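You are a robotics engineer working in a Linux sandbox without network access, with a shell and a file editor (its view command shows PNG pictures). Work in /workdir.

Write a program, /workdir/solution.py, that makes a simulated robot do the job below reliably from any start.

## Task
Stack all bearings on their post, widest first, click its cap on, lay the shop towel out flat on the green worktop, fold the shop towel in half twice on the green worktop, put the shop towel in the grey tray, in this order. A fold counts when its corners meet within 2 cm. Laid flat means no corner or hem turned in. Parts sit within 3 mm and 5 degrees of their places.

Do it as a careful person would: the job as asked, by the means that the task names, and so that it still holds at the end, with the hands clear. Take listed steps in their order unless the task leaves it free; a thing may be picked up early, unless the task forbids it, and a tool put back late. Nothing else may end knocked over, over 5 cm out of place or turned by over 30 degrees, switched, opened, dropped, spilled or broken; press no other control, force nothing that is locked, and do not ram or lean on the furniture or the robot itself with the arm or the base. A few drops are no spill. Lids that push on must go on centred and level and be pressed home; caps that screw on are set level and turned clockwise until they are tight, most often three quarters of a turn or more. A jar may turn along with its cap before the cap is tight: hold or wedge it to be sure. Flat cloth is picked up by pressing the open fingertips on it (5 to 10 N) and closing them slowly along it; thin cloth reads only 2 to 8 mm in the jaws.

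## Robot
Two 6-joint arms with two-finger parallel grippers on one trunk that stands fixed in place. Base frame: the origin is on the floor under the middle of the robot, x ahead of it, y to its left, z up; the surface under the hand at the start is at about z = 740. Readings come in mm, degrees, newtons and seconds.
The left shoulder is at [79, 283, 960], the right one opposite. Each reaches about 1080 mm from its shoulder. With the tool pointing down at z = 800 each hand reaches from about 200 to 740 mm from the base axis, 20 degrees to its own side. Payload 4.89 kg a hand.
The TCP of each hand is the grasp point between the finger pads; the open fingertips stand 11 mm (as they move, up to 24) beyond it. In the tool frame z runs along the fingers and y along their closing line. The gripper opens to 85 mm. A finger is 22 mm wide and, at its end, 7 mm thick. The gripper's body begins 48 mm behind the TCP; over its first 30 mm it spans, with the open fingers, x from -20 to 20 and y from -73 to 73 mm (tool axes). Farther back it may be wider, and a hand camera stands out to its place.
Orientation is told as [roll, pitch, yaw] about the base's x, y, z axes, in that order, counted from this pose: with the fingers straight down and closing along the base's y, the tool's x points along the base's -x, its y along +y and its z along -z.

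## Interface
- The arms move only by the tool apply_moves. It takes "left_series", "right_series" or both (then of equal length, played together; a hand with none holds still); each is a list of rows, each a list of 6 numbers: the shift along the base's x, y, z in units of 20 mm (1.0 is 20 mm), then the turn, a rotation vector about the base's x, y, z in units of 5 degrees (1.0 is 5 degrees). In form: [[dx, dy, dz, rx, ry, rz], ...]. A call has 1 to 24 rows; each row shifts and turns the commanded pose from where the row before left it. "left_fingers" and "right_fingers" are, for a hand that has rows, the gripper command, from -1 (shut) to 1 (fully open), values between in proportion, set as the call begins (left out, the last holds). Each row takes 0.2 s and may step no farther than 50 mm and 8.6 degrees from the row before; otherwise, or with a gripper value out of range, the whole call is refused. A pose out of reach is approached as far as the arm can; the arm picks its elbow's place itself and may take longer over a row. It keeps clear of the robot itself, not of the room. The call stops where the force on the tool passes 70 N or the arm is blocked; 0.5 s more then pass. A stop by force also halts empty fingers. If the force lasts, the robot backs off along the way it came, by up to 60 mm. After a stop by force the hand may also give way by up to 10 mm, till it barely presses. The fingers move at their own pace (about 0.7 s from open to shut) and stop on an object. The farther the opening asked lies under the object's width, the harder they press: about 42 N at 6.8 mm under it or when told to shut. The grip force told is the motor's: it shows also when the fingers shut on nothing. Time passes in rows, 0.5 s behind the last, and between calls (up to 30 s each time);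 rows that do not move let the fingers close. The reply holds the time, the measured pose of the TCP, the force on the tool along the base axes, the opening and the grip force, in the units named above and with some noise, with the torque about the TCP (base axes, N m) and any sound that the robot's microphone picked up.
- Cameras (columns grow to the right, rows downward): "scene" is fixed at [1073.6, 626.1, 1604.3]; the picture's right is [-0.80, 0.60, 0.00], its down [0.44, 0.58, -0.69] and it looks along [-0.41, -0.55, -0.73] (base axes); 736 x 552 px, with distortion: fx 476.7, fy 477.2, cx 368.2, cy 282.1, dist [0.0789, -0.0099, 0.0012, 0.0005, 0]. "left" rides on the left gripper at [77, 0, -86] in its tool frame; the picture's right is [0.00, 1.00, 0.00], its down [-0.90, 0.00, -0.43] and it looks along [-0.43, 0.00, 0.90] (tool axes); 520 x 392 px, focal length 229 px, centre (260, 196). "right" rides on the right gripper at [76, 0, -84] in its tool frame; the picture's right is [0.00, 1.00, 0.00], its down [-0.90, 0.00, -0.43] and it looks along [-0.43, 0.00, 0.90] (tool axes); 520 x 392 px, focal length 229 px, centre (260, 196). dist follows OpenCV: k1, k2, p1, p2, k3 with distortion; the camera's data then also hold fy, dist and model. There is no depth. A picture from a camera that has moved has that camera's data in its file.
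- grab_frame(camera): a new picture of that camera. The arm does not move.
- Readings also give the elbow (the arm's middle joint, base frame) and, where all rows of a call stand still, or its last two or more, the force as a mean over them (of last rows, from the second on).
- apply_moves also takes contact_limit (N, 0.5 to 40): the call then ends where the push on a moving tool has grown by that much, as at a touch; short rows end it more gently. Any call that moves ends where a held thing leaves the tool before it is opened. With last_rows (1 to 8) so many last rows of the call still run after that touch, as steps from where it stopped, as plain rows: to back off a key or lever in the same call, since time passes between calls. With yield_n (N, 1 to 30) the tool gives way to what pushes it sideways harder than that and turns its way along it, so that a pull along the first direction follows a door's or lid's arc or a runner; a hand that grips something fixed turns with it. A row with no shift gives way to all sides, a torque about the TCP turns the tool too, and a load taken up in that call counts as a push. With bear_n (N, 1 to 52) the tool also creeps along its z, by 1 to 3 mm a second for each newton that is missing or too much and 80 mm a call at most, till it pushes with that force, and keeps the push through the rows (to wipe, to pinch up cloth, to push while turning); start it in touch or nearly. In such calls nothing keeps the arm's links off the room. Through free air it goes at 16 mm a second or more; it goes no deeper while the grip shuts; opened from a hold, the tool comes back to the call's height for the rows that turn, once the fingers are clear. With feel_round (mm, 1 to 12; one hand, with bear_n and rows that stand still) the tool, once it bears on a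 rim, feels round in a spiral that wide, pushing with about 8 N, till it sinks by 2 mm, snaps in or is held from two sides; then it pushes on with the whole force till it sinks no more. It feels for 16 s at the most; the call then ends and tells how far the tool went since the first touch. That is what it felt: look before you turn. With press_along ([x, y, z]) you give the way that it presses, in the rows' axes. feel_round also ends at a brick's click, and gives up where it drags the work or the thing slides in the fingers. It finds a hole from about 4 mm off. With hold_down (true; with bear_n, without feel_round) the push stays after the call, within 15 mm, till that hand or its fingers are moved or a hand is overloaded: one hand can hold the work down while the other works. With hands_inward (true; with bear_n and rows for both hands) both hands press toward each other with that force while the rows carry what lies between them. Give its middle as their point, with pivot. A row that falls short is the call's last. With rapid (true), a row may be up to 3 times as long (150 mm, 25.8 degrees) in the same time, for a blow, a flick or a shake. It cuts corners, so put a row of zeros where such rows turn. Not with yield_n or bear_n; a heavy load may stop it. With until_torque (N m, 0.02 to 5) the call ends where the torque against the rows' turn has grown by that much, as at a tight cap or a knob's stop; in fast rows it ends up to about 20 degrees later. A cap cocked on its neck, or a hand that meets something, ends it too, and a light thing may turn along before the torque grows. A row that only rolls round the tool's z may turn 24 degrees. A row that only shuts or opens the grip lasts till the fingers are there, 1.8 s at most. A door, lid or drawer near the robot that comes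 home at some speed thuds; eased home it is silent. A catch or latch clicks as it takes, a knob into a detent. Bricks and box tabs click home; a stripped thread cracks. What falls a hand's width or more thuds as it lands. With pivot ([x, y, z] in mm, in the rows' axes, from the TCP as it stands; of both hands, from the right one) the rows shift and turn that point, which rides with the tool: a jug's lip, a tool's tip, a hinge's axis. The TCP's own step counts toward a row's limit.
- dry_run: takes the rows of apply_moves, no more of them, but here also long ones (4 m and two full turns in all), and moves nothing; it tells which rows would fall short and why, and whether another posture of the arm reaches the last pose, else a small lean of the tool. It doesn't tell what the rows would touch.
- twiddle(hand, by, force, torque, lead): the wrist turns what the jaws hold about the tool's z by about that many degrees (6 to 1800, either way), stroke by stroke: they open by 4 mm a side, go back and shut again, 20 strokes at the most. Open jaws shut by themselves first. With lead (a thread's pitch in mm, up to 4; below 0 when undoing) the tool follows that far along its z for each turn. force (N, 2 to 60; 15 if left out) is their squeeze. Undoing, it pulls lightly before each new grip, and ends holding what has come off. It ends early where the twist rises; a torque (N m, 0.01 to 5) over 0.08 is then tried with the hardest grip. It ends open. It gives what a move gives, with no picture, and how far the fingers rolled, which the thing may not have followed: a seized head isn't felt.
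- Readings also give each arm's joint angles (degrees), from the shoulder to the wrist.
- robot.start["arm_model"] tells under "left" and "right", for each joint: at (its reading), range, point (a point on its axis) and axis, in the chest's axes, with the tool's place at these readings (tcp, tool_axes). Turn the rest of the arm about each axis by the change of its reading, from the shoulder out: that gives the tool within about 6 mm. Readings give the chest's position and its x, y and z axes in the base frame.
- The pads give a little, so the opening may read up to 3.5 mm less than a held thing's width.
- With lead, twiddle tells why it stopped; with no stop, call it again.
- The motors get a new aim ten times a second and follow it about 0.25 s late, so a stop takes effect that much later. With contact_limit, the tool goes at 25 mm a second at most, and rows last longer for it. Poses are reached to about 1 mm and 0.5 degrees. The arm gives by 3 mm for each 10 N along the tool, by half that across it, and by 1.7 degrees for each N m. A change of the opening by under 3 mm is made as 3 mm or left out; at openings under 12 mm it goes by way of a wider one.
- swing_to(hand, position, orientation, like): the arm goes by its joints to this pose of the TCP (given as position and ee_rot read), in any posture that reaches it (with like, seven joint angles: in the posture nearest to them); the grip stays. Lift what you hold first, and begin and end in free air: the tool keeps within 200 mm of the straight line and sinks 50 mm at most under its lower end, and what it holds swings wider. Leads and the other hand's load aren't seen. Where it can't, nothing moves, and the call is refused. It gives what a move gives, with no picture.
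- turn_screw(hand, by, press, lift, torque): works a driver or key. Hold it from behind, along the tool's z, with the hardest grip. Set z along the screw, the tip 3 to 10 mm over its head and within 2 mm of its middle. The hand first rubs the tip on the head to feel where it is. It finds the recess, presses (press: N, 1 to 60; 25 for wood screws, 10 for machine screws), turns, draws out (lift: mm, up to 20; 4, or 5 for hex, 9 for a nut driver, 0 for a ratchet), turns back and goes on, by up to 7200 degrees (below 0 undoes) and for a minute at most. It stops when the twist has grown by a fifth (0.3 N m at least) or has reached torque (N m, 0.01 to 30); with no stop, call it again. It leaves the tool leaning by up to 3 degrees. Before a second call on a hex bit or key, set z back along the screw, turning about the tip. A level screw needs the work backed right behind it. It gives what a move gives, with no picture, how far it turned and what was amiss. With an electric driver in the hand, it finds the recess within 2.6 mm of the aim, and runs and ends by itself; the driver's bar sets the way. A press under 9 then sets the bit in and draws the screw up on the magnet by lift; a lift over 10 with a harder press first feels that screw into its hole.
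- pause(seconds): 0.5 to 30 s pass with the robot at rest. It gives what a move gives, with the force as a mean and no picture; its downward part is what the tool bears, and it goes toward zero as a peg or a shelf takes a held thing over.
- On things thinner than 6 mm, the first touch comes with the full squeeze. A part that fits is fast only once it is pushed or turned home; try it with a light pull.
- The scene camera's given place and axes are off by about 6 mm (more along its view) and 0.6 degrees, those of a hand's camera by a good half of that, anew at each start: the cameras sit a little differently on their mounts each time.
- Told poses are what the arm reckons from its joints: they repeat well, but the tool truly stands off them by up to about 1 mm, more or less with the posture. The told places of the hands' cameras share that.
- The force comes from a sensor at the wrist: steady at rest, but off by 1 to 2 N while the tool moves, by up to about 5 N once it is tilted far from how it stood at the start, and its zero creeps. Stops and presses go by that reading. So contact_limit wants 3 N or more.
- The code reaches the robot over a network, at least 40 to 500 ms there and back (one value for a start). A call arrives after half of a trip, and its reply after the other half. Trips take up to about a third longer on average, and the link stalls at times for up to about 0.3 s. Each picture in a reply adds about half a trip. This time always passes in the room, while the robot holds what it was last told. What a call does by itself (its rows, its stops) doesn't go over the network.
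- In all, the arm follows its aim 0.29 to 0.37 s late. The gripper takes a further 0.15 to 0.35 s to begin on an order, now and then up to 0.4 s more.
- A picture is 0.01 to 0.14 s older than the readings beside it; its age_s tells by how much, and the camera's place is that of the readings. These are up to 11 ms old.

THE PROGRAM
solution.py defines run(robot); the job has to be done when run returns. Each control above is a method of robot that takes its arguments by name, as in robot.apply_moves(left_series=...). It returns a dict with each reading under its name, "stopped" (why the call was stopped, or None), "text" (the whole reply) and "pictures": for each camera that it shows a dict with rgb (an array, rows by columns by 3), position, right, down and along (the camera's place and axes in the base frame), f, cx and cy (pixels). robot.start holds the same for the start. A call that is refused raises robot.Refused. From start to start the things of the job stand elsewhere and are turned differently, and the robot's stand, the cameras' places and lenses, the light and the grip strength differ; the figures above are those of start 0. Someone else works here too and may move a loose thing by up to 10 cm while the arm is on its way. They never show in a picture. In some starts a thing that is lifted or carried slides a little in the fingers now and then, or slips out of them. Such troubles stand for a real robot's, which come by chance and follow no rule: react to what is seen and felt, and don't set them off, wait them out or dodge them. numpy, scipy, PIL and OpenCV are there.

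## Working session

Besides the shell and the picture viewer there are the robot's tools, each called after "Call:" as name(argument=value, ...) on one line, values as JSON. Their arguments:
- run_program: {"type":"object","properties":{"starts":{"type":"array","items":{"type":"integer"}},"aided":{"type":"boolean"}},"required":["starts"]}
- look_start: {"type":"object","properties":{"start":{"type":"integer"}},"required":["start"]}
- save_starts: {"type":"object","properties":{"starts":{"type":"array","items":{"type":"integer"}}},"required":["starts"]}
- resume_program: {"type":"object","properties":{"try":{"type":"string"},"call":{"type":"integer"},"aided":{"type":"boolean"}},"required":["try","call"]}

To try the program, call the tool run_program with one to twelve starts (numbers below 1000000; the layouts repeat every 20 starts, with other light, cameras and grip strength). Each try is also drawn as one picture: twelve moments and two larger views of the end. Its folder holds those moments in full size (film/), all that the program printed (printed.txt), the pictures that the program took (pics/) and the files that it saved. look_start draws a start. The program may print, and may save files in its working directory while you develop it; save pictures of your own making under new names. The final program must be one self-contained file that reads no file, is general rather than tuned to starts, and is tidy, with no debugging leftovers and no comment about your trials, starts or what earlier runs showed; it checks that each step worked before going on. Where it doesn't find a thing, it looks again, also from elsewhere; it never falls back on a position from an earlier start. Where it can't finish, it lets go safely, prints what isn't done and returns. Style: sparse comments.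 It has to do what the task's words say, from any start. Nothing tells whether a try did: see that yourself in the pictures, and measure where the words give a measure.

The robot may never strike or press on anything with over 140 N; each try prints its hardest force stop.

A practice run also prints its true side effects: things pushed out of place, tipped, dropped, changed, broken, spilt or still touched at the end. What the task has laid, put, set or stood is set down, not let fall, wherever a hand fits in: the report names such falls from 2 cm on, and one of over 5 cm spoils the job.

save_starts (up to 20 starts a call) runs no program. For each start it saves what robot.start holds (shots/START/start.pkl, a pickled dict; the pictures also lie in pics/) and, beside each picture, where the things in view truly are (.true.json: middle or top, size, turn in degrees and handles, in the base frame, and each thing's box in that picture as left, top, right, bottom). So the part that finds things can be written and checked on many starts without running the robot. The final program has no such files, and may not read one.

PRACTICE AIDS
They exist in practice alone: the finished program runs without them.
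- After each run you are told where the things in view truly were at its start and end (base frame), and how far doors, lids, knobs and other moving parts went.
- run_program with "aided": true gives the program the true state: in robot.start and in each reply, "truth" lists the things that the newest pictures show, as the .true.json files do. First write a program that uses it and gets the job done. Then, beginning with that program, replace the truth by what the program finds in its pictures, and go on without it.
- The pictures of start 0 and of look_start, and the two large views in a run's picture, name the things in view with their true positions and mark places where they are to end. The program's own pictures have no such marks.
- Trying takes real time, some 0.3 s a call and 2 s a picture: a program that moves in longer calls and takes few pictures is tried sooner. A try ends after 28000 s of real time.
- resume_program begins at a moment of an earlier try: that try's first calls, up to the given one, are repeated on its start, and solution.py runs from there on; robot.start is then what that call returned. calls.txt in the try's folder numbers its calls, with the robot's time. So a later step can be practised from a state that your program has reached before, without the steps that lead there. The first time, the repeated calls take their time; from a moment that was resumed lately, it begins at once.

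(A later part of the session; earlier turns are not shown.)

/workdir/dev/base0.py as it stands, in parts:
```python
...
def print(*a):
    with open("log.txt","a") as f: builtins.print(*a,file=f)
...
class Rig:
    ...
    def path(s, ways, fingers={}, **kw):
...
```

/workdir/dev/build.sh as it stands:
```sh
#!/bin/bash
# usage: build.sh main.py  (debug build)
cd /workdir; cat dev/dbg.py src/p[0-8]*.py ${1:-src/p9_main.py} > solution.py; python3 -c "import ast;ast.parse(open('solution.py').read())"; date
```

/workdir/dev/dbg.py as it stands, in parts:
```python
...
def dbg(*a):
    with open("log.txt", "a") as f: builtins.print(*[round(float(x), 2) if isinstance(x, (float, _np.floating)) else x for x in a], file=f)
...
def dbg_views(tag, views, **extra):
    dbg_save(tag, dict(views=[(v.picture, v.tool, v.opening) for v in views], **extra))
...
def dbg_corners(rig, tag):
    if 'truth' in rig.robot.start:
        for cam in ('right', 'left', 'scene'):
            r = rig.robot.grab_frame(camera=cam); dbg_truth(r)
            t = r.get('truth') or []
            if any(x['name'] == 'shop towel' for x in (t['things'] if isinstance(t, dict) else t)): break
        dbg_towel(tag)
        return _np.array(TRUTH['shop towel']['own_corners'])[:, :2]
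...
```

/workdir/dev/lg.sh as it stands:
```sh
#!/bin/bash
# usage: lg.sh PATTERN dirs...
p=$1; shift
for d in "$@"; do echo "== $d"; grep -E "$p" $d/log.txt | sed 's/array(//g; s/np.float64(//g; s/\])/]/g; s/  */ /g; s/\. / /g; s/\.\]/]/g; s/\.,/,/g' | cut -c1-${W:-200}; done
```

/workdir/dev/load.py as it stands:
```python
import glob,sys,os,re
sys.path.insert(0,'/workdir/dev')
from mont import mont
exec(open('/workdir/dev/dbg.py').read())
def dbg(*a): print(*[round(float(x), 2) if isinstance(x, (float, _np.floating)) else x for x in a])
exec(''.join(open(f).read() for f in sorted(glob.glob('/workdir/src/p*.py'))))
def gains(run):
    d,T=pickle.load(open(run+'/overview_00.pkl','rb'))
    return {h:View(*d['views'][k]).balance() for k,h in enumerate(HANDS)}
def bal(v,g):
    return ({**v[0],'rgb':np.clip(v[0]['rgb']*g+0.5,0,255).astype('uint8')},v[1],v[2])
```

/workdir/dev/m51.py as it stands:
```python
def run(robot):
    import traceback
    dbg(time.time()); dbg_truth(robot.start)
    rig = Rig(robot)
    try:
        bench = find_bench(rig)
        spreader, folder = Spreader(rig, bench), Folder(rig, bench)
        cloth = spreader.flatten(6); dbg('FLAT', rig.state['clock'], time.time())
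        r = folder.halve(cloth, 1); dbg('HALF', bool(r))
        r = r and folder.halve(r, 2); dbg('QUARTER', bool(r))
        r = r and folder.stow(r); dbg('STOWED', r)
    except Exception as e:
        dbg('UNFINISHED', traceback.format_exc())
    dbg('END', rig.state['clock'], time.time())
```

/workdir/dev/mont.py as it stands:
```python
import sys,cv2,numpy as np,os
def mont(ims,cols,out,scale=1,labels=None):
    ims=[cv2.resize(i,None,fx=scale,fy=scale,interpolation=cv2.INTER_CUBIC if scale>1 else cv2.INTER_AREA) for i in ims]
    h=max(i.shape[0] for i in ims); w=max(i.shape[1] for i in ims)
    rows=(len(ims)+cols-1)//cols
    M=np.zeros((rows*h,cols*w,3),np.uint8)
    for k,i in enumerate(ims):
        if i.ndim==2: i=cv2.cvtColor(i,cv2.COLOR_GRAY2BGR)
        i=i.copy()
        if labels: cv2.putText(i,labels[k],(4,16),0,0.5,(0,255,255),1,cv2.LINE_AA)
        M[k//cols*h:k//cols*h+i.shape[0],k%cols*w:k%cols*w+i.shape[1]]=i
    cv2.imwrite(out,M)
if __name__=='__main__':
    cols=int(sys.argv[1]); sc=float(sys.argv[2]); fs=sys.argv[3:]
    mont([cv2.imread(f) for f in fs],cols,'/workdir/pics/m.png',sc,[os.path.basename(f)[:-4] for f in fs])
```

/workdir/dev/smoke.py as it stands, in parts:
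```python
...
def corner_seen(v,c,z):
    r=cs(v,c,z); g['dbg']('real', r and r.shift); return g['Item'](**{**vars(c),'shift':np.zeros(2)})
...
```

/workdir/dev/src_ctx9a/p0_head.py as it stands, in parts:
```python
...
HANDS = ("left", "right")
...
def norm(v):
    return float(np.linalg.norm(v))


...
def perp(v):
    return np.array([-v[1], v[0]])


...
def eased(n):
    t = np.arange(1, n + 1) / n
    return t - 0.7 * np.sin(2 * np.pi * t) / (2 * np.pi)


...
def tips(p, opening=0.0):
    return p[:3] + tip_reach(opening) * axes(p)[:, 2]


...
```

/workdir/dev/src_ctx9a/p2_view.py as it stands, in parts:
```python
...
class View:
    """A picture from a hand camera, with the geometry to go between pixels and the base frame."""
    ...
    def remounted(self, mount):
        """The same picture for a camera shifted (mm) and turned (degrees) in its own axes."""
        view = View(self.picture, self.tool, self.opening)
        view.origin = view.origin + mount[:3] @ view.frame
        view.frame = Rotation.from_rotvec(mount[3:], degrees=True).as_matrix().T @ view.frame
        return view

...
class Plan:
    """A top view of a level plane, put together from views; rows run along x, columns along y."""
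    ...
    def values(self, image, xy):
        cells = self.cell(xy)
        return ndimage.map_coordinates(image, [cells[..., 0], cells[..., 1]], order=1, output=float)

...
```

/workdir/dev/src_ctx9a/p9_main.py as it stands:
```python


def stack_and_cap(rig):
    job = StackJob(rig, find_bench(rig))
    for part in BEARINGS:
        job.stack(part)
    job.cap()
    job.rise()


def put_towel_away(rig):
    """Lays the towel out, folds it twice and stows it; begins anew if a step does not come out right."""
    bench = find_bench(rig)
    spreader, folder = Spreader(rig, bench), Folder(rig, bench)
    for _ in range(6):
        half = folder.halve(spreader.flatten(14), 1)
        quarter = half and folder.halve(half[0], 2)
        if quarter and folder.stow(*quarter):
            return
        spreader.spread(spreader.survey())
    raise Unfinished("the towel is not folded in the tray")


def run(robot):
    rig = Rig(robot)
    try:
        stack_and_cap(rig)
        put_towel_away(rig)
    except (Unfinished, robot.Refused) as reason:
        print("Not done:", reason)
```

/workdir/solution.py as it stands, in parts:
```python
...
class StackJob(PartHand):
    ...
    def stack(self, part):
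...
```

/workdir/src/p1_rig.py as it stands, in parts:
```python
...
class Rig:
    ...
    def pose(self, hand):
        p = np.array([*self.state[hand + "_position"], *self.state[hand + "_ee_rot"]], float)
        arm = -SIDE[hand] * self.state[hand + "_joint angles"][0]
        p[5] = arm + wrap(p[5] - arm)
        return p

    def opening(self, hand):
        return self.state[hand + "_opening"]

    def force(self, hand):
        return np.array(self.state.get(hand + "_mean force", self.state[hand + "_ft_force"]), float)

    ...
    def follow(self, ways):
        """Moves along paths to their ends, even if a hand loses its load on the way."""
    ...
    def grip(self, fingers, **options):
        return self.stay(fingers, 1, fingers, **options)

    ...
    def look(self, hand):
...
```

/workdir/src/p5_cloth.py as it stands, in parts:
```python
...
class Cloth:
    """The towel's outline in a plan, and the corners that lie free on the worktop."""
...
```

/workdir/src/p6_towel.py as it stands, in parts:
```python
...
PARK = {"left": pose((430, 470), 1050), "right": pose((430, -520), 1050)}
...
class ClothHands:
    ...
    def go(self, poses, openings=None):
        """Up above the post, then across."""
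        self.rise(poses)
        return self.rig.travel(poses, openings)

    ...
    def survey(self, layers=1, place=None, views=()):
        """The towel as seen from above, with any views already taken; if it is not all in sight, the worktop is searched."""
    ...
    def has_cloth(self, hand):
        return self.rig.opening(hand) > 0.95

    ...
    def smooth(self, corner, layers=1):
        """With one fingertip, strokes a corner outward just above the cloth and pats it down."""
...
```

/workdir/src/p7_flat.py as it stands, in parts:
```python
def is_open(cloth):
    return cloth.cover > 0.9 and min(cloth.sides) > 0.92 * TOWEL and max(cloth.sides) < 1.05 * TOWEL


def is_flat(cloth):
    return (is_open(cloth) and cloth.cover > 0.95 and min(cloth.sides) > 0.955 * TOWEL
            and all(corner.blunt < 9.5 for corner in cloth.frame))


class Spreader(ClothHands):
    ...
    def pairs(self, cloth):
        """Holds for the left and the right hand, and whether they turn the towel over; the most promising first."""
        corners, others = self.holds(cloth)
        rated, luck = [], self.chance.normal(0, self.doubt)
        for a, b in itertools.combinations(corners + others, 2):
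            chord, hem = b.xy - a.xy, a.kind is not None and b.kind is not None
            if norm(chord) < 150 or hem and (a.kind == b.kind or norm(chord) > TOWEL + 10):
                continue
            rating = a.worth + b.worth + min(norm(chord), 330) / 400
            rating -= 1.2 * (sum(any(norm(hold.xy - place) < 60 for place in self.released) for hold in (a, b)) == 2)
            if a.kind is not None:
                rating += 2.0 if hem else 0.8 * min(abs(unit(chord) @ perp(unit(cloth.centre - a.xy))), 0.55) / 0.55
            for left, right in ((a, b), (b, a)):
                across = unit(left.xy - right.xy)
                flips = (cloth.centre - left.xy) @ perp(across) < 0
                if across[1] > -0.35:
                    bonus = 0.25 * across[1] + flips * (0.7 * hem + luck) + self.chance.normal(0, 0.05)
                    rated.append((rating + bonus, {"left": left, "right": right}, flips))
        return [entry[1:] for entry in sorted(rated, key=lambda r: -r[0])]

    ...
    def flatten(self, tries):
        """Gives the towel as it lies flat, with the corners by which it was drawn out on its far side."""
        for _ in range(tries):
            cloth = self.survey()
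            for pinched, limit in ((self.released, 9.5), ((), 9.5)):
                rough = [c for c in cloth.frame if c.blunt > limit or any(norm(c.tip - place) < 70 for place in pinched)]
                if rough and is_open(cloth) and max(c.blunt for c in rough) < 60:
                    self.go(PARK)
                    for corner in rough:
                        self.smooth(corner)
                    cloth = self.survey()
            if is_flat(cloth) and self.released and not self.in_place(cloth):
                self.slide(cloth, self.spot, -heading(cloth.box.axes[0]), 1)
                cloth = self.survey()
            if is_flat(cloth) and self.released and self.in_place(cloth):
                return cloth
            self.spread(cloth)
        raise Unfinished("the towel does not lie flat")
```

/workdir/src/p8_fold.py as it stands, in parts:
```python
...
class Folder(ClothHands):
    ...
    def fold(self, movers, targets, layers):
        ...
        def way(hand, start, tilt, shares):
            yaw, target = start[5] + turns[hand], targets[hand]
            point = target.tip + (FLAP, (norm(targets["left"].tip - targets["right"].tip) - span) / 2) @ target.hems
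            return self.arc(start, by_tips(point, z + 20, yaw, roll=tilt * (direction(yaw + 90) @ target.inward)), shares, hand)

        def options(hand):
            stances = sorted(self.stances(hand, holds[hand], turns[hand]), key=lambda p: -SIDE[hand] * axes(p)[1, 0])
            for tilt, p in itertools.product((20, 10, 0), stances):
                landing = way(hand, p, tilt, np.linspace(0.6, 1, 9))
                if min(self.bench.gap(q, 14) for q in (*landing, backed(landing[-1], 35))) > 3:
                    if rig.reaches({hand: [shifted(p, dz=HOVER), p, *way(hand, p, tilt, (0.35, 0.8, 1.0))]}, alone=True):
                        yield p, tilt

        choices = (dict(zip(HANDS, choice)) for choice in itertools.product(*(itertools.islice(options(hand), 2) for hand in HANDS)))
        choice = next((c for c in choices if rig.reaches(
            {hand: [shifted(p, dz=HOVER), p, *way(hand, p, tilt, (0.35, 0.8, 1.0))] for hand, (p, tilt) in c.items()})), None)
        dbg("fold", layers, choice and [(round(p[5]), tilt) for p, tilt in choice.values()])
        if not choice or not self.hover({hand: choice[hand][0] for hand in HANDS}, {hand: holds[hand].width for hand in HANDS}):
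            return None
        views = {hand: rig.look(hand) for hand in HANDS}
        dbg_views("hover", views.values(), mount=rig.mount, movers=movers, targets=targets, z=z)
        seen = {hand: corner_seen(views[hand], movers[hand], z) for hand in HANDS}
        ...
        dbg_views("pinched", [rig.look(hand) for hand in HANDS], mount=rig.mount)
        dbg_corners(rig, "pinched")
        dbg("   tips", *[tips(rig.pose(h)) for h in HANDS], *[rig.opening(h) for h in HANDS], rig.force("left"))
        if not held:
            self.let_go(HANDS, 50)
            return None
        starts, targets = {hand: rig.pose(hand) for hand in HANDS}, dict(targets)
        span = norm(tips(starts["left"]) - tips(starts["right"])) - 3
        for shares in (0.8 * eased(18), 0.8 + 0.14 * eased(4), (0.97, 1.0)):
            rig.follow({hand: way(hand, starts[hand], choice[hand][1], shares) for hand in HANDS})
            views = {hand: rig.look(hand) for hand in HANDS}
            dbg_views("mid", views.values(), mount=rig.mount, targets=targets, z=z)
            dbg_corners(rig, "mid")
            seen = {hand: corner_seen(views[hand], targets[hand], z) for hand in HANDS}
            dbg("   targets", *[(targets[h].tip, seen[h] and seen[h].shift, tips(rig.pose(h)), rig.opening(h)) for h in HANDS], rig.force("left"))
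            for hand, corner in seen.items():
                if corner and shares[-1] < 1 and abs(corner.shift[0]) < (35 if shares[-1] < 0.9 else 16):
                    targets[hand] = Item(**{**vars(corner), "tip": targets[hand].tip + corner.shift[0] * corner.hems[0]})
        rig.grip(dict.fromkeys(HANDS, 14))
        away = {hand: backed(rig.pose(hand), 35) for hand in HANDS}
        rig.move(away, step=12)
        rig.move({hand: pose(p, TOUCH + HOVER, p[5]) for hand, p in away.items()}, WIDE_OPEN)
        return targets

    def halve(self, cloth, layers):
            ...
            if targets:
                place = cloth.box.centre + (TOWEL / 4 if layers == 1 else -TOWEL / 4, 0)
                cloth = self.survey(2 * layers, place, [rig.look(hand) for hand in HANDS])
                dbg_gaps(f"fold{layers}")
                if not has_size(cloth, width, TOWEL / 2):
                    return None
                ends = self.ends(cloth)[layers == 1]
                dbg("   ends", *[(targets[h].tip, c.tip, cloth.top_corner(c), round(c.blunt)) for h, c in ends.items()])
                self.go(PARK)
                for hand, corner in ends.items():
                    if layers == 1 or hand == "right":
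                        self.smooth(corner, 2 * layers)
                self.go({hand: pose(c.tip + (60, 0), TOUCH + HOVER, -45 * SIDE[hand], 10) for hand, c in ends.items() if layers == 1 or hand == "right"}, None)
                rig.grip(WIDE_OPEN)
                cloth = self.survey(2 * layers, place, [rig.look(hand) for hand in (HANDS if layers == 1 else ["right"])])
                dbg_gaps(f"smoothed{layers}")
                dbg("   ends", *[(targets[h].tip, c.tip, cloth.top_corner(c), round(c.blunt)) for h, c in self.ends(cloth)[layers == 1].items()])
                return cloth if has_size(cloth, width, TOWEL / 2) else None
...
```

```bash
cd /workdir && cat > dev/t_blunt.py <<'E'
exec(open('/workdir/dev/load.py').read())
import sys
out=[]
for f in sys.argv[1:]:
    d,T=pickle.load(open(f,'rb'))
    if 'shop towel' not in T or T['shop towel']['lies_open']<0.88: continue
    V=[View(*v).remounted(d['mount']['right']) for v in d['views'][:2]]
    x,y=d['spot']
    c=Cloth(Plan(V,(d['front']-20,y-330),(x+380,y+330),d['z']))
    if not c.found or not is_open(c): continue
    C=np.array(T['shop towel']['own_corners'])
    for k,q in enumerate(c.frame):
        i=np.linalg.norm(C[:,:2]-q.tip,axis=1).argmin()
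        out.append((f,k,i,q.blunt,(C[i,:2]-q.tip)@q.inward,(C[i,:2]-q.tip)@perp(q.inward),C[i,2]-742,q.tip,q.inward))
pickle.dump(out,open('/tmp/blunt_%s.pkl'%sys.argv[1].split('/')[1],'wb'))
E
(python3 dev/t_blunt.py runs/029_start{0,1,3,4,5,8}/survey_*.pkl &) ; python3 dev/t_blunt.py runs/029_start{9,10,12,15,16,19}/survey_*.pkl; sleep 15; python3 - <<'E'
import pickle,glob,numpy as np
R=sum((pickle.load(open(f,'rb')) for f in glob.glob('/tmp/blunt_029*.pkl')),[])
print(len(R))
import collections
by=collections.defaultdict(list)
for r in R: by[r[0]].append(r)
for f in sorted(by,key=lambda f:(int(f.split('start')[1].split('/')[0]),f)):
    print(f[14:].replace('/survey','')[:-4].ljust(6),' | '.join('%s b%3.0f in%3.0f s%3.0f z%2.0f'%('E' if r[2]%2 else 's',min(r[3],99),r[4],r[5],r[6]) for r in by[f]))
E
```

```text
228
0_03   s b  3 in  2 s -1 z-1 | E b 12 in 17 s  1 z-1 | s b  2 in  1 s  2 z-1 | E b 16 in 18 s -2 z-1
0_04   s b  4 in  3 s -1 z-1 | E b 12 in 23 s  1 z-1 | s b  3 in  1 s  2 z-1 | E b 10 in  9 s -3 z-1
0_05   s b  4 in  4 s -1 z-1 | E b 10 in 14 s  2 z-1 | s b  3 in  1 s  2 z-1 | E b 10 in  9 s -0 z-1
0_06   E b  8 in 10 s  3 z 9 | s b  3 in  3 s -1 z 3 | E b 21 in 36 s  3 z15 | s b  6 in  7 s-19 z 5
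0_07   E b  6 in  9 s  3 z 9 | s b  3 in  2 s -0 z 3 | E b 12 in 20 s  3 z14 | s b  7 in  4 s -9 z-1
1_04   s b  4 in  5 s  1 z 4 | E b  7 in  3 s  0 z-1 | s b  4 in 10 s -3 z11 | E b 22 in 24 s-10 z 3
1_05   s b  3 in  4 s  1 z 4 | E b  7 in  3 s -1 z-1 | s b  5 in  5 s -4 z 0 | E b 15 in 15 s -3 z-1
1_06   s b  3 in  5 s  1 z 4 | E b  7 in  3 s  1 z-1 | s b  4 in  5 s -4 z 0 | E b 14 in 15 s -2 z-1
1_07   s b  4 in  3 s  3 z-1 | E b  9 in  9 s  3 z13 | s b  0 in  4 s  1 z11 | E b 23 in 39 s -1 z14
1_08   s b  3 in  2 s  3 z-1 | E b  8 in 10 s  2 z13 | s b  4 in  1 s  2 z-1 | E b  0 in  9 s -2 z13
3_05   E b 19 in 28 s 17 z22 | s b  5 in  1 s  1 z-1 | E b  9 in  9 s -1 z-1 | s b  5 in 11 s -6 z11
3_06   E b  6 in 21 s  7 z32 | s b  3 in -0 s  1 z-1 | E b  4 in  3 s  1 z-1 | s b  5 in  9 s -4 z 6
3_07   E b  6 in 12 s  8 z13 | s b  3 in  0 s  2 z-1 | E b  5 in  4 s  1 z-1 | s b  6 in  8 s -5 z 4
4_03   E b  3 in -1 s  6 z-1 | s b  2 in -1 s  2 z 5 | E b 16 in 16 s -5 z-1 | s b 22 in 33 s-12 z-1
4_04   E b  3 in -1 s  8 z-1 | s b  2 in -1 s  2 z 5 | E b 10 in  9 s -2 z-1 | s b 18 in 41 s-13 z-1
4_05   E b  3 in  1 s  9 z-1 | s b  2 in  0 s  2 z 5 | E b  7 in  6 s -1 z-1 | s b  9 in 40 s-12 z-1
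4_06   E b  3 in  1 s -2 z-1 | s b  2 in  4 s -1 z10 | E b 23 in 38 s -1 z13 | s b  1 in 11 s -1 z18
4_07   E b  3 in  0 s -2 z-1 | s b  2 in  5 s -1 z10 | E b  5 in 14 s  2 z16 | s b  2 in  4 s  3 z 4
5_02   E b  4 in  2 s -2 z-1 | s b  5 in  2 s  3 z-1 | E b 13 in 11 s -4 z-1 | s b  7 in  5 s -3 z-1
5_03   E b  4 in  2 s -2 z-1 | s b  2 in -2 s  4 z-1 | E b  6 in  7 s -0 z-1 | s b  7 in  5 s -3 z-1
5_04   s b  7 in  5 s  2 z-1 | E b  8 in 12 s  3 z15 | s b 12 in 25 s -6 z24 | E b 16 in 26 s  1 z13
5_05   s b  7 in  6 s  1 z-1 | E b  8 in 12 s  2 z15 | s b  2 in  7 s -2 z10 | E b  7 in 12 s -1 z12
8_02   s b  3 in  5 s  4 z 9 | E b  8 in 11 s -1 z10 | s b  6 in  5 s  1 z-1 | E b 18 in 33 s -0 z15
8_03   s b  4 in  6 s  4 z 9 | E b  9 in 12 s -1 z10 | s b  7 in  5 s  1 z-1 | E b  5 in 14 s -2 z16
9_02   E b  2 in -0 s -2 z-1 | s b  0 in -3 s  9 z 7 | E b 13 in 32 s  7 z14 | s b  2 in  1 s-11 z10
9_03   E b  2 in  0 s -2 z-1 | s b  2 in  2 s  2 z 7 | E b  5 in 16 s  1 z19 | s b  4 in  1 s -4 z-1
9_04   E b  0 in -1 s -1 z-1 | s b  6 in  8 s  0 z 8 | E b  7 in 17 s  0 z19 | s b  5 in  3 s -4 z-1
10_02  E b  3 in  2 s  0 z-1 | s b  0 in  6 s -3 z10 | E b 14 in 22 s -7 z15 | s b  4 in  9 s  1 z12
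10_03  E b  3 in  1 s -0 z-1 | s b  0 in  6 s -3 z10 | E b  8 in 15 s -0 z14 | s b  3 in  5 s  0 z 4
10_04  E b  5 in  3 s  1 z-1 | s b  3 in  1 s  1 z-1 | E b  6 in 12 s -1 z14 | s b  3 in  4 s -1 z 3
12_03  E b 32 in 42 s -3 z-1 | s b  1 in  5 s -2 z 8 | E b 12 in 25 s -4 z13 | s b  7 in  7 s -2 z 1
12_04  E b 29 in 24 s -0 z-1 | s b  3 in  1 s -4 z-1 | E b 11 in 23 s -2 z12 | s b  8 in  7 s -3 z-1
12_05  E b 36 in 33 s  8 z 2 | s b  3 in  1 s -3 z-1 | E b  6 in 13 s -2 z16 | s b  8 in  7 s -2 z-1
12_06  E b 12 in 13 s  1 z 5 | s b  5 in  6 s  3 z19 | E b 23 in 26 s  8 z-1 | s b  4 in  5 s 10 z 4
12_08  E b 11 in 15 s  1 z13 | s b  2 in  7 s -4 z13 | E b  6 in  8 s  3 z 4 | s b  2 in  5 s  1 z 4
12_09  E b 10 in 14 s  0 z15 | s b  2 in  6 s -3 z13 | E b  5 in  8 s  3 z 5 | s b  5 in  6 s -1 z-1
12_10  E b  9 in 13 s  0 z15 | s b  2 in  6 s -4 z13 | E b  6 in  9 s  2 z 5 | s b  6 in  6 s -1 z-1
12_11  E b  9 in 14 s  0 z15 | s b  2 in  7 s -3 z13 | E b  5 in  7 s  3 z 5 | s b  5 in  6 s -2 z-1
12_12  E b  9 in 14 s  0 z15 | s b  1 in  5 s -4 z13 | E b  5 in  7 s  3 z 5 | s b  5 in  6 s -2 z-1
12_13  E b 10 in 14 s  1 z15 | s b  2 in  6 s -3 z13 | E b  5 in  7 s  3 z 5 | s b  6 in  6 s -1 z-1
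15_02  s b  6 in  6 s  1 z-1 | E b  3 in -1 s  4 z-1 | s b  4 in  6 s -6 z-1 | E b 20 in 27 s  3 z-1
15_03  s b  6 in  6 s  2 z-1 | E b  2 in -1 s  4 z-1 | s b  4 in  3 s -5 z-1 | E b 26 in 46 s -2 z-1
15_04  s b  7 in  7 s  0 z-1 | E b  2 in -1 s  4 z-1 | s b  4 in  2 s -4 z-1 | E b 24 in 43 s -1 z-1
16_03  E b 18 in 30 s -1 z-1 | s b  4 in  5 s -2 z-1 | E b 19 in 36 s  2 z13 | s b  5 in  2 s -4 z 0
16_04  E b 17 in 28 s -2 z-1 | s b  4 in  4 s -3 z-1 | E b  4 in 14 s  0 z17 | s b  6 in  2 s -4 z-1
16_05  E b 18 in 29 s -0 z-1 | s b  4 in  3 s -3 z-1 | E b  5 in 14 s  1 z17 | s b  6 in  2 s -3 z-1
16_06  E b 17 in 31 s  3 z11 | s b  4 in  3 s  3 z 0 | E b  4 in  4 s -0 z-1 | s b  1 in  5 s-14 z 9
16_07  E b 10 in 20 s  1 z19 | s b  4 in  3 s  2 z 0 | E b  4 in  4 s -0 z-1 | s b  5 in  4 s -9 z 3
16_08  E b 10 in 19 s  1 z19 | s b  5 in  3 s  3 z 0 | E b  4 in  4 s -0 z-1 | s b  5 in  4 s -9 z 3
16_09  s b  7 in  6 s  5 z-1 | E b  3 in  3 s  0 z 0 | s b  7 in  6 s 12 z 2 | E b 20 in 21 s -1 z 1
16_10  s b  7 in  6 s  4 z-1 | E b  3 in  3 s  1 z 0 | s b  7 in  5 s  8 z-1 | E b 13 in 13 s -2 z-1
16_11  s b  6 in  5 s  4 z-1 | E b  4 in  3 s  0 z 0 | s b  7 in  5 s  7 z 0 | E b 13 in 13 s -1 z-1
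19_03  s b  7 in  5 s -3 z-1 | E b  3 in  1 s  2 z-1 | s b  3 in 10 s  6 z15 | E b 25 in 30 s -0 z-1
19_04  s b  8 in  6 s -3 z-1 | E b  3 in  1 s  2 z-1 | s b  2 in  5 s  4 z10 | E b 25 in 48 s -2 z-1
19_05  s b  5 in  5 s -1 z-1 | E b  2 in -1 s  3 z-1 | s b  1 in  4 s  4 z10 | E b 22 in 35 s  1 z-1
19_06  s b  5 in  6 s  3 z 2 | E b 14 in 19 s -6 z14 | s b  7 in  4 s  7 z 3 | E b 23 in 38 s -5 z15
19_07  s b  5 in 10 s  1 z 2 | E b 19 in 26 s -6 z-1 | s b  5 in  4 s  2 z 2 | E b 25 in 38 s -4 z15
```

```bash
cd /workdir && cat dev/smoke.py && W=190 dev/lg.sh "^(fold|   dry|   hands|HALF|QUART|FLAT|slide|GAPS)" runs/029_start{1,3,5,9} | cut -c1-190 | head -90
```

```text
import pickle,sys,glob,numpy as np
sys.path.insert(0,'/workdir/dev')
from fake import Fake
R='/workdir/runs/021_start8/'
g={}; exec(open('/workdir/solution.py').read(),g)
L=lambda f: pickle.load(open(R+f+'.pkl','rb'))[0]['views']
class F(Fake):
    k=0
    def grab_frame(s,camera):
        i=int(camera=='right'); import inspect
        if camera=='scene': return {'truth':s.start['truth']}
        p=np.array(s.s[camera+'_position'])
        st=inspect.stack(); names=[f.function for f in st]
        loc=lambda fn: [f.frame.f_locals for f in st if f.function==fn][0]
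        if 'overview' in names: v=min(L('overview_00')[i::2],key=lambda v:np.linalg.norm(v[1][:3]-p))
        elif 'survey' in names:
            first=abs(p[2]-1090)<1; lay=loc('survey')['layers']
            if 'stow' in names: n=7
            elif 'halve' in names: n={(1,2):4,(2,2):5,(2,4):6,(1,1):3}[loc('halve')['layers'],lay]
            else: s.k+=first; n=min(s.k,3)
            v=L('survey_%02d'%n)[-1-first]
        elif 'fold' in names:
            v=L('hover_%02d'%(loc('fold')['layers']-1))[i]
        else: v=L('draw_00')[i]
        return {'pictures':{camera:v[0]},'truth':s.start['truth']}
g['StackJob'].stack=lambda *a: None; g['StackJob'].cap=lambda *a: None
cs=g['corner_seen']
def corner_seen(v,c,z):
    r=cs(v,c,z); g['dbg']('real', r and r.shift); return g['Item'](**{**vars(c),'shift':np.zeros(2)})
g['corner_seen']=corner_seen
g['Spreader'].in_place=lambda *a: True
g['Spreader'].is_open=lambda *a: True
o=g['Spreader'].spread
def spread(s,c): o(s,c); s.released=[np.array([800.,30])]
g['Spreader'].spread=spread
g['run'](F(8,[R+'survey_00.pkl']))
== runs/029_start1
 dry: left hand would fall short: row 6 (row 6: the arm would meet the other arm; short by 20.0 mm and 1.0 degrees; another posture of the arm reaches the last pose)
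 dry: left hand would fall short: row 6, 7, 8, 9, 10, 11 (row 6: joint 3 at its end (1 is at the shoulder); short by 77.0 mm and 11.0 degrees; another posture of the arm reache
FLAT 331.4 1798214209.43
fold 1 [(-135, 20), (135, 20)]
GAPS fold1 [ 9 15 375 384 385 394] 0.5
GAPS smoothed1 [ 9 14 376 385 386 395] 0.5
HALF True
slide [ 724 -206.9] [ 724 -206.9] [ 625 -116.4] -91.47 7.25
GAPS slid [ 12 13 371 381 383 393] 0.51
 dry: left hand would fall short: row 5, 6, 7, 8, 9, 10, 11 (row 5: the arm would meet the other arm; short by 27.0 mm and 2.0 degrees; another posture of the arm reaches the l
 dry: left hand would fall short: row 5, 6, 7, 8, 9, 10, 11 (row 5: the arm would meet the other arm; short by 27.0 mm and 6.0 degrees; another posture of the arm reaches the l
 dry: left hand would fall short: row 5, 6, 7, 8, 9, 10, 11 (row 5: the arm would meet the other arm; short by 27.0 mm and 2.0 degrees; another posture of the arm reaches the l
 dry: left hand would fall short: row 5, 6, 7, 8, 9, 10, 11 (row 5: the arm would meet the other arm; short by 27.0 mm and 6.0 degrees; another posture of the arm reaches the l
 dry: left hand would fall short: row 5, 6, 7, 8, 9, 10, 11 (row 5: the arm would meet the other arm; short by 27.0 mm and 2.0 degrees; another posture of the arm reaches the l
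 dry: left hand would fall short: row 5, 6, 7, 8, 9, 10, 11 (row 5: the arm would meet the other arm; short by 27.0 mm and 6.0 degrees; another posture of the arm reaches the l
fold 2 None
 dry: left hand would fall short: row 5, 6, 7, 8, 9, 10, 11 (row 5: the arm would meet the other arm; short by 20.0 mm and 1.0 degrees; another posture of the arm reaches the l
 dry: left hand would fall short: row 5, 6, 7, 8, 9, 10, 11 (row 5: the arm would meet the other arm; short by 18.0 mm and 4.0 degrees; another posture of the arm reaches the l
 dry: left hand would fall short: row 5, 6, 7, 8, 9, 10, 11 (row 5: the arm would meet the other arm; short by 20.0 mm and 1.0 degrees; another posture of the arm reaches the l
 dry: left hand would fall short: row 5, 6, 7, 8, 9, 10, 11 (row 5: the arm would meet the other arm; short by 18.0 mm and 4.0 degrees; another posture of the arm reaches the l
 dry: left hand would fall short: row 5, 6, 7, 8, 9, 10, 11 (row 5: the arm would meet the other arm; short by 20.0 mm and 1.0 degrees; another posture of the arm reaches the l
 dry: left hand would fall short: row 5, 6, 7, 8, 9, 10, 11 (row 5: the arm would meet the other arm; short by 18.0 mm and 4.0 degrees; another posture of the arm reaches the l
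fold 2 None
 dry: left hand would fall short: row 5, 6, 7, 8, 9, 10, 11 (row 5: the arm would meet the other arm; short by 18.0 mm and 1.0 degrees; another posture of the arm reaches the l
 dry: left hand would fall short: row 5, 6, 7, 8, 9, 10, 11 (row 5: the arm would meet the other arm; short by 22.0 mm and 4.0 degrees; another posture of the arm reaches the l
 dry: left hand would fall short: row 5, 6, 7, 8, 9, 10, 11 (row 5: the arm would meet the other arm; short by 18.0 mm and 1.0 degrees; another posture of the arm reaches the l
 dry: left hand would fall short: row 5, 6, 7, 8, 9, 10, 11 (row 5: the arm would meet the other arm; short by 22.0 mm and 4.0 degrees; another posture of the arm reaches the l
 dry: left hand would fall short: row 5, 6, 7, 8, 9, 10, 11 (row 5: the arm would meet the other arm; short by 18.0 mm and 1.0 degrees; another posture of the arm reaches the l
 dry: left hand would fall short: row 5, 6, 7, 8, 9, 10, 11 (row 5: the arm would meet the other arm; short by 22.0 mm and 4.0 degrees; another posture of the arm reaches the l
fold 2 None
QUARTER False
== runs/029_start3
 dry: left hand would fall short: row 6, 7, 8 (row 6: joint 3 at its end (1 is at the shoulder); short by 64.0 mm and 3.0 degrees; another posture of the arm reaches the last p
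 dry: left hand would fall short: row 6, 7, 8 (row 6: joint 3 at its end (1 is at the shoulder); short by 64.0 mm and 3.0 degrees; another posture of the arm reaches the last p
 dry: left hand would fall short: row 6, 7, 8 (row 6: joint 3 at its end (1 is at the shoulder); short by 64.0 mm and 3.0 degrees; another posture of the arm reaches the last p
 dry: left hand would fall short: row 6, 7, 8 (row 6: joint 3 at its end (1 is at the shoulder); short by 64.0 mm and 3.0 degrees; another posture of the arm reaches the last p
 dry: left hand would fall short: row 6, 7, 8 (row 6: joint 3 at its end (1 is at the shoulder); short by 64.0 mm and 3.0 degrees; another posture of the arm reaches the last p
 dry: left hand would fall short: row 6, 7, 8 (row 6: joint 3 at its end (1 is at the shoulder); short by 64.0 mm and 3.0 degrees; another posture of the arm reaches the last p
 dry: left hand would fall short: row 6, 7, 8 (row 6: joint 3 at its end (1 is at the shoulder); short by 64.0 mm and 3.0 degrees; another posture of the arm reaches the last p
 dry: left hand would fall short: row 6, 7, 8 (row 6: joint 3 at its end (1 is at the shoulder); short by 64.0 mm and 3.0 degrees; another posture of the arm reaches the last p
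 dry: left hand would fall short: row 6, 7, 8 (row 6: joint 3 at its end (1 is at the shoulder); short by 64.0 mm and 3.0 degrees; another posture of the arm reaches the last p
 dry: left hand would fall short: row 6, 7, 8 (row 6: joint 3 at its end (1 is at the shoulder); short by 64.0 mm and 3.0 degrees; another posture of the arm reaches the last p
 dry: left hand would fall short: row 6, 7 (row 6: the arm would meet the other arm; short by 40.0 mm and 3.0 degrees; another posture of the arm reaches the last pose)
 dry: left hand would fall short: row 6, 7 (row 6: the arm would meet the other arm; short by 46.0 mm and 3.0 degrees; another posture of the arm reaches the last pose)
 dry: left hand would fall short: row 6, 7, 8 (row 6: joint 3 at its end (1 is at the shoulder); short by 64.0 mm and 3.0 degrees; another posture of the arm reaches the last p
 dry: left hand would fall short: row 6, 7, 8 (row 6: joint 3 at its end (1 is at the shoulder); short by 64.0 mm and 3.0 degrees; another posture of the arm reaches the last p
 dry: left hand would fall short: row 6, 7, 8 (row 6: joint 3 at its end (1 is at the shoulder); short by 64.0 mm and 3.0 degrees; another posture of the arm reaches the last p
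 dry: left hand would fall short: row 6, 7, 8 (row 6: the arm would meet the other arm; short by 67.0 mm and 2.0 degrees; another posture of the arm reaches the last pose)
 dry: left hand would fall short: row 6 (row 6: the arm would meet the other arm; short by 66.0 mm and 2.0 degrees; another posture of the arm reaches the last pose)
 dry: left hand would fall short: row 6, 7 (row 6: the arm would meet the other arm; short by 14.0 mm and 1.0 degrees; another posture of the arm reaches the last pose)
 dry: left hand would fall short: row 6, 7 (row 6: the arm would meet the other arm; short by 16.0 mm and 2.0 degrees; another posture of the arm reaches the last pose)
 dry: left hand would fall short: row 6, 7 (row 6: the arm would meet the other arm; short by 11.0 mm and 1.0 degrees; another posture of the arm reaches the last pose)
 dry: left hand would fall short: row 6, 7 (row 6: the arm would meet the other arm; short by 13.0 mm and 2.0 degrees; another posture of the arm reaches the last pose)
 dry: left hand would fall short: row 5, 6, 7 (row 5: joint 3 at its end (1 is at the shoulder); short by 66.0 mm and 4.0 degrees; another posture of the arm reaches the last p
 dry: left hand would fall short: row 5, 6, 7 (row 5: joint 3 at its end (1 is at the shoulder); short by 66.0 mm and 5.0 degrees; another posture of the arm reaches the last p
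slide [ 613.8 -265.3] [ 625 -236.3] [ 625 -236.3] -2.73 75.78
FLAT 285.9 1798214102.83
fold 1 [(-133, 20), (138, 20)]
GAPS fold1 [ 8 21 374 381 382 389] 0.5
GAPS smoothed1 [ 8 15 378 383 385 390] 0.5
HALF True
 dry: left hand would fall short: row 11, 12 (row 11: joint 3 at its end (1 is at the shoulder); short by 21.0 mm and 12.0 degrees; another posture of the arm reaches the last 
 dry: left hand would fall short: row 12 (row 12: joint 3 at its end (1 is at the shoulder); short by 6.0 mm and 3.0 degrees; another posture of the arm reaches the last pose)
slide [ 711.6 -243.2] [ 651.6 -258.2] [ 625 -166.3] -91.06 7.88
GAPS slid [ 7 16 372 378 379 385] 0.5
 dry: left hand would fall short: row 5, 6, 7, 8, 9, 10, 11 (row 5: the arm would meet the other arm; short by 19.0 mm and 1.0 degrees; another posture of the arm reaches the l
 dry: left hand would fall short: row 5, 6, 7, 8, 9, 10, 11 (row 5: the arm would meet the other arm; short by 23.0 mm and 4.0 degrees; another posture of the arm reaches the l
 dry: left hand would fall short: row 5, 6, 7, 8, 9, 10, 11 (row 5: the arm would meet the other arm; short by 19.0 mm and 1.0 degrees; another posture of the arm reaches the l
 dry: left hand would fall short: row 5, 6, 7, 8, 9, 10, 11 (row 5: the arm would meet the other arm; short by 23.0 mm and 4.0 degrees; another posture of the arm reaches the l
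 dry: left hand would fall short: row 5, 6, 7, 8, 9, 10, 11 (row 5: the arm would meet the other arm; short by 19.0 mm and 1.0 degrees; another posture of the arm reaches the l
 dry: left hand would fall short: row 5, 6, 7, 8, 9, 10, 11 (row 5: the arm would meet the other arm; short by 23.0 mm and 4.0 degrees; another posture of the arm reaches the l
fold 2 None
 dry: left hand would fall short: row 5, 6, 7, 8, 9, 10, 11 (row 5: the arm would meet the other arm; short by 9.0 mm and 1.0 degrees; another posture of the arm reaches the la
 dry: left hand would fall short: row 5, 6, 7, 8, 9, 10, 11 (row 5: the arm would meet the other arm; short by 10.0 mm and 2.0 degrees; another posture of the arm reaches the l
 dry: left hand would fall short: row 5, 6, 7, 8, 9, 10, 11 (row 5: the arm would meet the other arm; short by 9.0 mm and 1.0 degrees; another posture of the arm reaches the la
 dry: left hand would fall short: row 5, 6, 7, 8, 9, 10, 11 (row 5: the arm would meet the other arm; short by 10.0 mm and 2.0 degrees; another posture of the arm reaches the l
 dry: left hand would fall short: row 5, 6, 7, 8, 9, 10, 11 (row 5: the arm would meet the other arm; short by 9.0 mm and 1.0 degrees; another posture of the arm reaches the la
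 dry: left hand would fall short: row 5, 6, 7, 8, 9, 10, 11 (row 5: the arm would meet the other arm; short by 10.0 mm and 2.0 degrees; another posture of the arm reaches the l
fold 2 None
 dry: left hand would fall short: row 6, 7, 8, 9, 10, 11 (row 6: the arm would meet the other arm; short by 145.0 mm and 0.0 degrees; another posture of the arm reaches the las
 dry: left hand would fall short: row 6, 7, 8, 9, 10, 11 (row 6: the arm would meet the other arm; short by 146.0 mm and 0.0 degrees; another posture of the arm reaches the las
 dry: left hand would fall short: row 6, 7, 8, 9, 10, 11 (row 6: the arm would meet the other arm; short by 145.0 mm and 0.0 degrees; another posture of the arm reaches the las
 dry: left hand would fall short: row 6, 7, 8, 9, 10, 11 (row 6: the arm would meet the other arm; short by 146.0 mm and 0.0 degrees; another posture of the arm reaches the las
 dry: left hand would fall short: row 6, 7, 8, 9, 10, 11 (row 6: the arm would meet the other arm; short by 145.0 mm and 0.0 degrees; another posture of the arm reaches the las
 dry: left hand would fall short: row 6, 7, 8, 9, 10, 11 (row 6: the arm would meet the other arm; short by 146.0 mm and 0.0 degrees; another posture of the arm reaches the las
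fold 2 None
QUARTER False
== runs/029_start5
FLAT 206.0 1798213764.47
```

```bash
cd /workdir && cp -r src dev/src_ctx10a && python3 - <<'E'
import re
p='src/p8_fold.py'; s=open(p).read()
old=s[s.index("        for shares in (0.8 * eased(18)"):s.index("        rig.grip(dict.fromkeys(HANDS, 14))")]
new='''        rig.follow({hand: way(hand, starts[hand], choice[hand][1], 0.8 * eased(18)) for hand in HANDS})
        views = {hand: rig.look(hand) for hand in HANDS}
        dbg_views("mid", views.values(), mount=rig.mount, targets=targets, z=z)
        dbg_corners(rig, "mid")
        seen = {hand: corner_seen(views[hand], targets[hand], z) for hand in HANDS}
        dbg("   targets", *[(targets[h].tip, seen[h] and seen[h].shift, tips(rig.pose(h)), rig.opening(h)) for h in HANDS], rig.force("left"))
        drifts = {hand: corner.shift[0] for hand, corner in seen.items() if corner and abs(corner.shift[0]) < 35}
        for hand, corner in targets.items():
            drift = drifts.get(hand, next(iter(drifts.values()), 8.0))
            targets[hand] = Item(**{**vars(corner), "tip": corner.tip + drift * corner.hems[0]})
        rig.follow({hand: way(hand, starts[hand], choice[hand][1], 0.8 + 0.2 * eased(7)) for hand in HANDS})
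        dbg_views("mid", [rig.look(hand) for hand in HANDS], mount=rig.mount, targets=targets, z=z)
        dbg_corners(rig, "landed")
        dbg("   landed", *[(targets[h].tip, tips(rig.pose(h)), rig.opening(h)) for h in HANDS], rig.force("left"))
'''
s=s.replace(old,new)
s=s.replace('''        choices = (dict(zip(HANDS, choice))''','''        self.go(PARK)
        choices = (dict(zip(HANDS, choice))''')
open(p,'w').write(s)
p='src/p6_towel.py'; s=open(p).read()
s=s.replace("return self.rig.opening(hand) > 0.95","return 0.95 < self.rig.opening(hand) < 16")
open(p,'w').write(s)
p='src/p7_flat.py'; s=open(p).read()
s=s.replace("corner.blunt < 9.5 for","corner.blunt < 11.5 for")
s=s.replace("rated, luck = [], self.chance.normal(0, self.doubt)","rated, luck = [], 0.5 if is_open(cloth) else self.chance.normal(0, self.doubt)")
old=s[s.index("            for pinched, limit in"):s.index("            if is_flat(cloth) and self.released and not")]
new='''            rough = [c for c in cloth.frame if c.blunt > 11.5 or any(norm(c.tip - place) < 70 for place in self.released)]
            if rough and is_open(cloth) and max(c.blunt for c in rough) < 60:
                self.go(PARK)
                for corner in rough:
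                    self.smooth(corner)
                cloth = self.survey()
'''
s=s.replace(old,new)
open(p,'w').write(s)
E
cat dev/fake.py; grep -n "DOWN" src/*.py | grep -v FINGERS_DOWN; sed -n 1,15p src/p3_parts.py; sed -n '/^def outside/,/^class Bench/p' src/p3_parts.py
```

```text
import pickle,sys,os,numpy as np,itertools
from scipy.spatial.transform import Rotation as Ro
os.makedirs('/tmp/fake',exist_ok=True); os.chdir('/tmp/fake'); open('log.txt','w')
class Fake:
    class Refused(Exception): pass
    def __init__(s,start,files):
        s.start=pickle.load(open(f'/workdir/shots/{start}/start.pkl','rb')); s.s={k:v for k,v in s.start.items() if k!='pictures'}
        s.sv=[pickle.load(open(f,'rb')) for f in files]; s.k=0; s.n=0; s.start['truth']=list(s.sv[0][1].values())
    def check(s,kw):
        n={len(kw[h+'_series']) for h in('left','right') if h+'_series' in kw}; assert len(n)==1 and 1<=n.pop()<=24,kw
    def dry_run(s,**kw): s.check(kw); return {'text':'ok'}
    def apply_moves(s,**kw):
        s.check(kw); s.s=dict(s.s); s.s['stopped']=None; s.s['text']=''
        for h in('left','right'):
            if h+'_fingers' in kw: assert h+'_series' in kw; s.s[h+'_opening']=max(2,(kw[h+'_fingers']+1)*42.5)
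            for r in kw.get(h+'_series',[]):
                r=np.array(r); m=3 if kw.get('rapid') else 1
                assert np.linalg.norm(r[:3])*20<=50*m and np.linalg.norm(r[3:])*5<=8.6*m,r
                s.s[h+'_position']=list(np.array(s.s[h+'_position'])+r[:3]*20)
                s.s[h+'_ee_rot']=list((Ro.from_rotvec(r[3:]*5,degrees=True)*Ro.from_euler('xyz',s.s[h+'_ee_rot'],degrees=True)).as_euler('xyz',degrees=True))
                p=s.s[h+'_position']; sg=1 if h=='left' else -1; a=np.array(p[:2])-(60,420*sg)
                s.s[h+'_joint angles']=[-sg*(np.degrees(np.arctan2(a[1],a[0]))+sg*np.degrees(np.arcsin(min(.9,127/np.linalg.norm(a)))))]+[0]*6
        s.s['clock']+=1; return s.s
    def grab_frame(s,camera):
        p=s.s['right_position']
        if camera=='right' and abs(p[2]-1090)<1: s.k=min(s.k+1,len(s.sv)); i=0
        else: i=1
        d,T=s.sv[max(s.k-1,0)]
        return {'pictures':{camera:d['views'][i][0]},'truth':list(T.values())}
if __name__=='__main__':
    g={}; exec(open('/workdir/solution.py').read(),g)
    g['run'](Fake(int(sys.argv[1]),['/workdir/'+f for f in sys.argv[2:]]))
src/p4_stack.py:3:DOWN = [0.0, 0.0, -1.0]
src/p4_stack.py:40:        self.rig.stay(["left"], 6, bear_n=force, press_along=DOWN, **options)
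src/p6_towel.py:128:                    rig.stay([hand], 3, bear_n=3, press_along=DOWN)
# Each seal's look is given in logarithms: red over green, green over blue, brightness.
BEARINGS = [Item(name=name + "-sealed bearing", width=width, bore=bore, height=height, seal=seal)
            for name, width, bore, height, seal in (
                ("white", 55, 30, 13, (0.01, 0.02, 5.6)), ("black", 52, 25, 15, (0.04, 0.05, 4.6)),
                ("blue", 47, 20, 14, (-0.18, -0.3, 5.0)), ("red", 40, 17, 12, (0.58, 0.08, 4.95)),
                ("green", 35, 15, 11, (-0.22, 0.2, 4.8)), ("orange", 32, 12, 10, (0.33, 0.36, 5.25)),
                ("brown", 26, 10, 8, (0.15, 0.1, 4.95)))]
CAP = Item(name="cap", width=24, height=18)
POST = Item(width=80, foot=14, tip=96, outline=((40, 0), (28, 42), (20, 65), (16, 102)))
BOARD = Item(sides=np.array([320.0, 210.0]), height=9)
TRAY = Item(sides=np.array([271.0, 271.0]), height=34, floor=4)
DECK = TOP + BOARD.height
RIM = TOP + TRAY.height


def outside(box, xy):
    """How far places lie outside a rectangle; below zero within it."""
    beyond = abs((np.asarray(xy)[..., :2] - box.centre) @ box.axes.T) - box.sides / 2
    return np.linalg.norm(np.maximum(beyond, 0), axis=-1) + np.minimum(beyond.max(-1), 0)


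def overview(rig, shift=0.0):
    """Views of the whole worktop from both hands."""
    views = []
    for left, right, pitch in (((500, 330), (500, -130), 18), ((720, 170), (720, -330), -6), ((480, 60), (500, -560), 18)):
        stands = {"left": pose(left, 1100, 0, pitch), "right": pose(right, 1100, 0, pitch)}
        rig.travel({hand: shifted(p, -abs(shift), shift, -abs(shift)) for hand, p in stands.items()}, WIDE_OPEN)
        for hand in HANDS:
            rig.calibrate(hand)
            views.append(rig.look(hand))
    dbg_views("overview", views, mount=rig.mount)
    return views


class Bench:
```

```bash
cd /workdir && cat > dev/smoke2.py <<'E'
# synthetic cloth states, to catch Python errors in the fold and transfer code
import pickle,sys,glob,numpy as np,inspect,cv2
sys.path.insert(0,'/workdir/dev')
from fake import Fake
R='/workdir/runs/029_start%s/'%sys.argv[1]
g={}; exec(open('/workdir/solution.py').read(),g)
L=lambda f: pickle.load(open(R+f+'.pkl','rb'))[0]['views']
OV=L('overview_00')
class F(Fake):
    def grab_frame(s,camera):
        i=int(camera=='right')
        if camera=='scene': return {'truth':s.start['truth']}
        p=np.array(s.s[camera+'_position'])
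        v=min(OV[i::2],key=lambda v:np.linalg.norm(v[1][:3]-p))
        return {'pictures':{camera:v[0]},'truth':s.start['truth']}
def synth(c,sx,sy):
    P=g['Plan'].__new__(g['Plan']); P.low=np.array(c)-300.; P.scale=1.0
    P.rgb=np.zeros((600,600,3),np.float32)+(110,140,112); P.seen=np.ones((600,600),bool)
    P.rgb[300-sx//2:300+sx//2,300-sy//2:300+sy//2]=(180,60,55)
    return g['Cloth'](P)
S={'size':(400,400),'c':None}
def survey(s,layers=1,place=None,views=()):
    names=[f.function for f in inspect.stack()]
    c=s.spot if place is None else place
    size={1:(400,400),2:S.get('two',(200,400)),4:(200,200)}[layers]
    if 'stow' in names: c=s.bench.tray.centre if abs(s.bench.tray.yaw)<0 else c
    return synth(c,*size)
g['ClothHands'].survey=survey
sl=g['ClothHands'].slide
def slide(s,*a): S['two']=(400,200); return sl(s,*a)
g['ClothHands'].slide=slide
g['StackJob'].stack=lambda *a: None; g['StackJob'].cap=lambda *a: None
g['corner_seen']=lambda v,c,z: g['Item'](**{**vars(c),'shift':np.zeros(2)})
g['Bench'].find_tray=lambda *a: False
o=g['Spreader'].spread
def spread(s,c): o(s,c); s.released=[np.array([800.,30])]
g['Spreader'].spread=spread
g['run'](F(int(sys.argv[1]),[R+'survey_00.pkl']))
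E
dev/build.sh dev/m51.py && for s in 1 3; do python3 dev/smoke2.py $s; grep -v "TRUE\|GAPS" /tmp/fake/log.txt | grep -A22 "^QUARTER" | cut -c1-150;  grep -A12 UNFIN /tmp/fake/log.txt; done
```

```text
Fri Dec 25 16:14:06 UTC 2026
QUARTER True
      mv 81.0 6 {'r': 85}  |r [ 554.1 -578.6 1060.     0.    15.    -0. ] F[0. 0. 0.] o85.0/0 
draw [ 423.5 -218.1] [-0.7 -0.7] [ 438.8 -202.8  764.     4.8    0.   -45. ] [ 429.6 -653.7  788.     0.     0.    -3.4]
      mv 82.0 8 {'r': 50}  |l [ 514.1  -18.6 1120.    -0.   -25.   -90. ] F[0. 0. 0.] o85.0/0 |r [ 438.8 -202.8  914.     4.8    0.   -45. ] F[0. 0. 0
      mv 83.0 4 {'r': 50}  |r [ 438.8 -202.8  792.6    4.8    0.   -45. ] F[0. 0. 0.] o50.0/0 
      mv 84.0 3  {'contact_limit': 14} |r [ 438.8 -202.8  770.6    4.8    0.   -45. ] F[0. 0. 0.] o50.0/0 
      mv 85.0 6  {'bear_n': 8} |r [ 438.8 -202.8  770.6    4.8    0.   -45. ] F[0. 0. 0.] o50.0/0 
      mv 86.0 3 {'r': 0} {'bear_n': 8} |r [ 438.8 -202.8  770.6    4.8    0.   -45. ] F[0. 0. 0.] o2/0 
      mv 87.0 1 {'r': 0}  |r [ 438.8 -202.8  778.     4.8    0.   -45. ] F[0. 0. 0.] o2/0 
      mv 88.0 16   |r [ 586.1 -296.3  819.     0.     0.    10.2] F[0. 0. 0.] o2/0 
      mv 89.0 14   |r [ 652.4 -455.7  824.     0.     0.   -48.4] F[0. 0. 0.] o2/0 
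      mv 90.0 10   |r [ 510.3 -581.9  826.     0.     0.   -48.4] F[0. 0. 0.] o2/0 
      mv 91.0 10   |r [ 429.6 -653.7  788.     0.     0.   -48.4] F[0. 0. 0.] o2/0 
      mv 92.0 1 {'r': 18}  |r [ 429.6 -653.7  788.     0.     0.   -48.4] F[0. 0. 0.] o18.000000000000004/0 
      mv 93.0 3   |r [ 429.6 -653.7  914.     0.     0.   -48.4] F[0. 0. 0.] o18.000000000000004/0 
      mv 94.0 4 {'r': 85}  |r [ 548.1 -583.9  914.    -0.    15.    -0. ] F[0. 0. 0.] o85.0/0 
   in tray -23.26
STOWED True
END 94.0 1798215249.93
QUARTER False
STOWED None
END 28.0 1798215252.88
```

```bash
cd /workdir && grep -v "TRUE\|GAPS\|  mv" /tmp/fake/log.txt | cut -c1-150 | tail -22; python3 dev/smoke2.py 1;  grep -v "TRUE\|GAPS\|  mv" /tmp/fake/log.txt | cut -c1-150 | grep -A3 "^fold 2\|meet" | head -20
```

```text
1798215250.57
   post [473.5  40.1 763. ] 0.21
spread [(array([ 438., -421.]), 0, 0.67), (array([ 811., -421.]), 1, 0.67)] [  -0. -180.] True
   taut 552.0 ['left', 'right']
smooth [825.  -34.4] 1.12 left 0 60
FLAT 25.0 1798215252.71
fold 1 None
fold 1 None
fold 1 None
HALF False
QUARTER False
STOWED None
END 28.0 1798215252.88
fold 2 [(135, 20), (45, 20)]
   movers (array([825. , -16.6]), array([0., 0.]), 1) (array([ 825. , -217.6]), array([0., 0.]), 1)
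   tips [811.2 -30.4 754. ] [ 811.2 -203.8  754. ] 2 2 [0. 0. 0.]
   targets (array([424. , -16.6]), array([0., 0.]), array([523.8, -36.6, 796.2]), 2) (array([ 424. , -217.6]), array([0., 0.]), array([ 523.8, -197.6,
```

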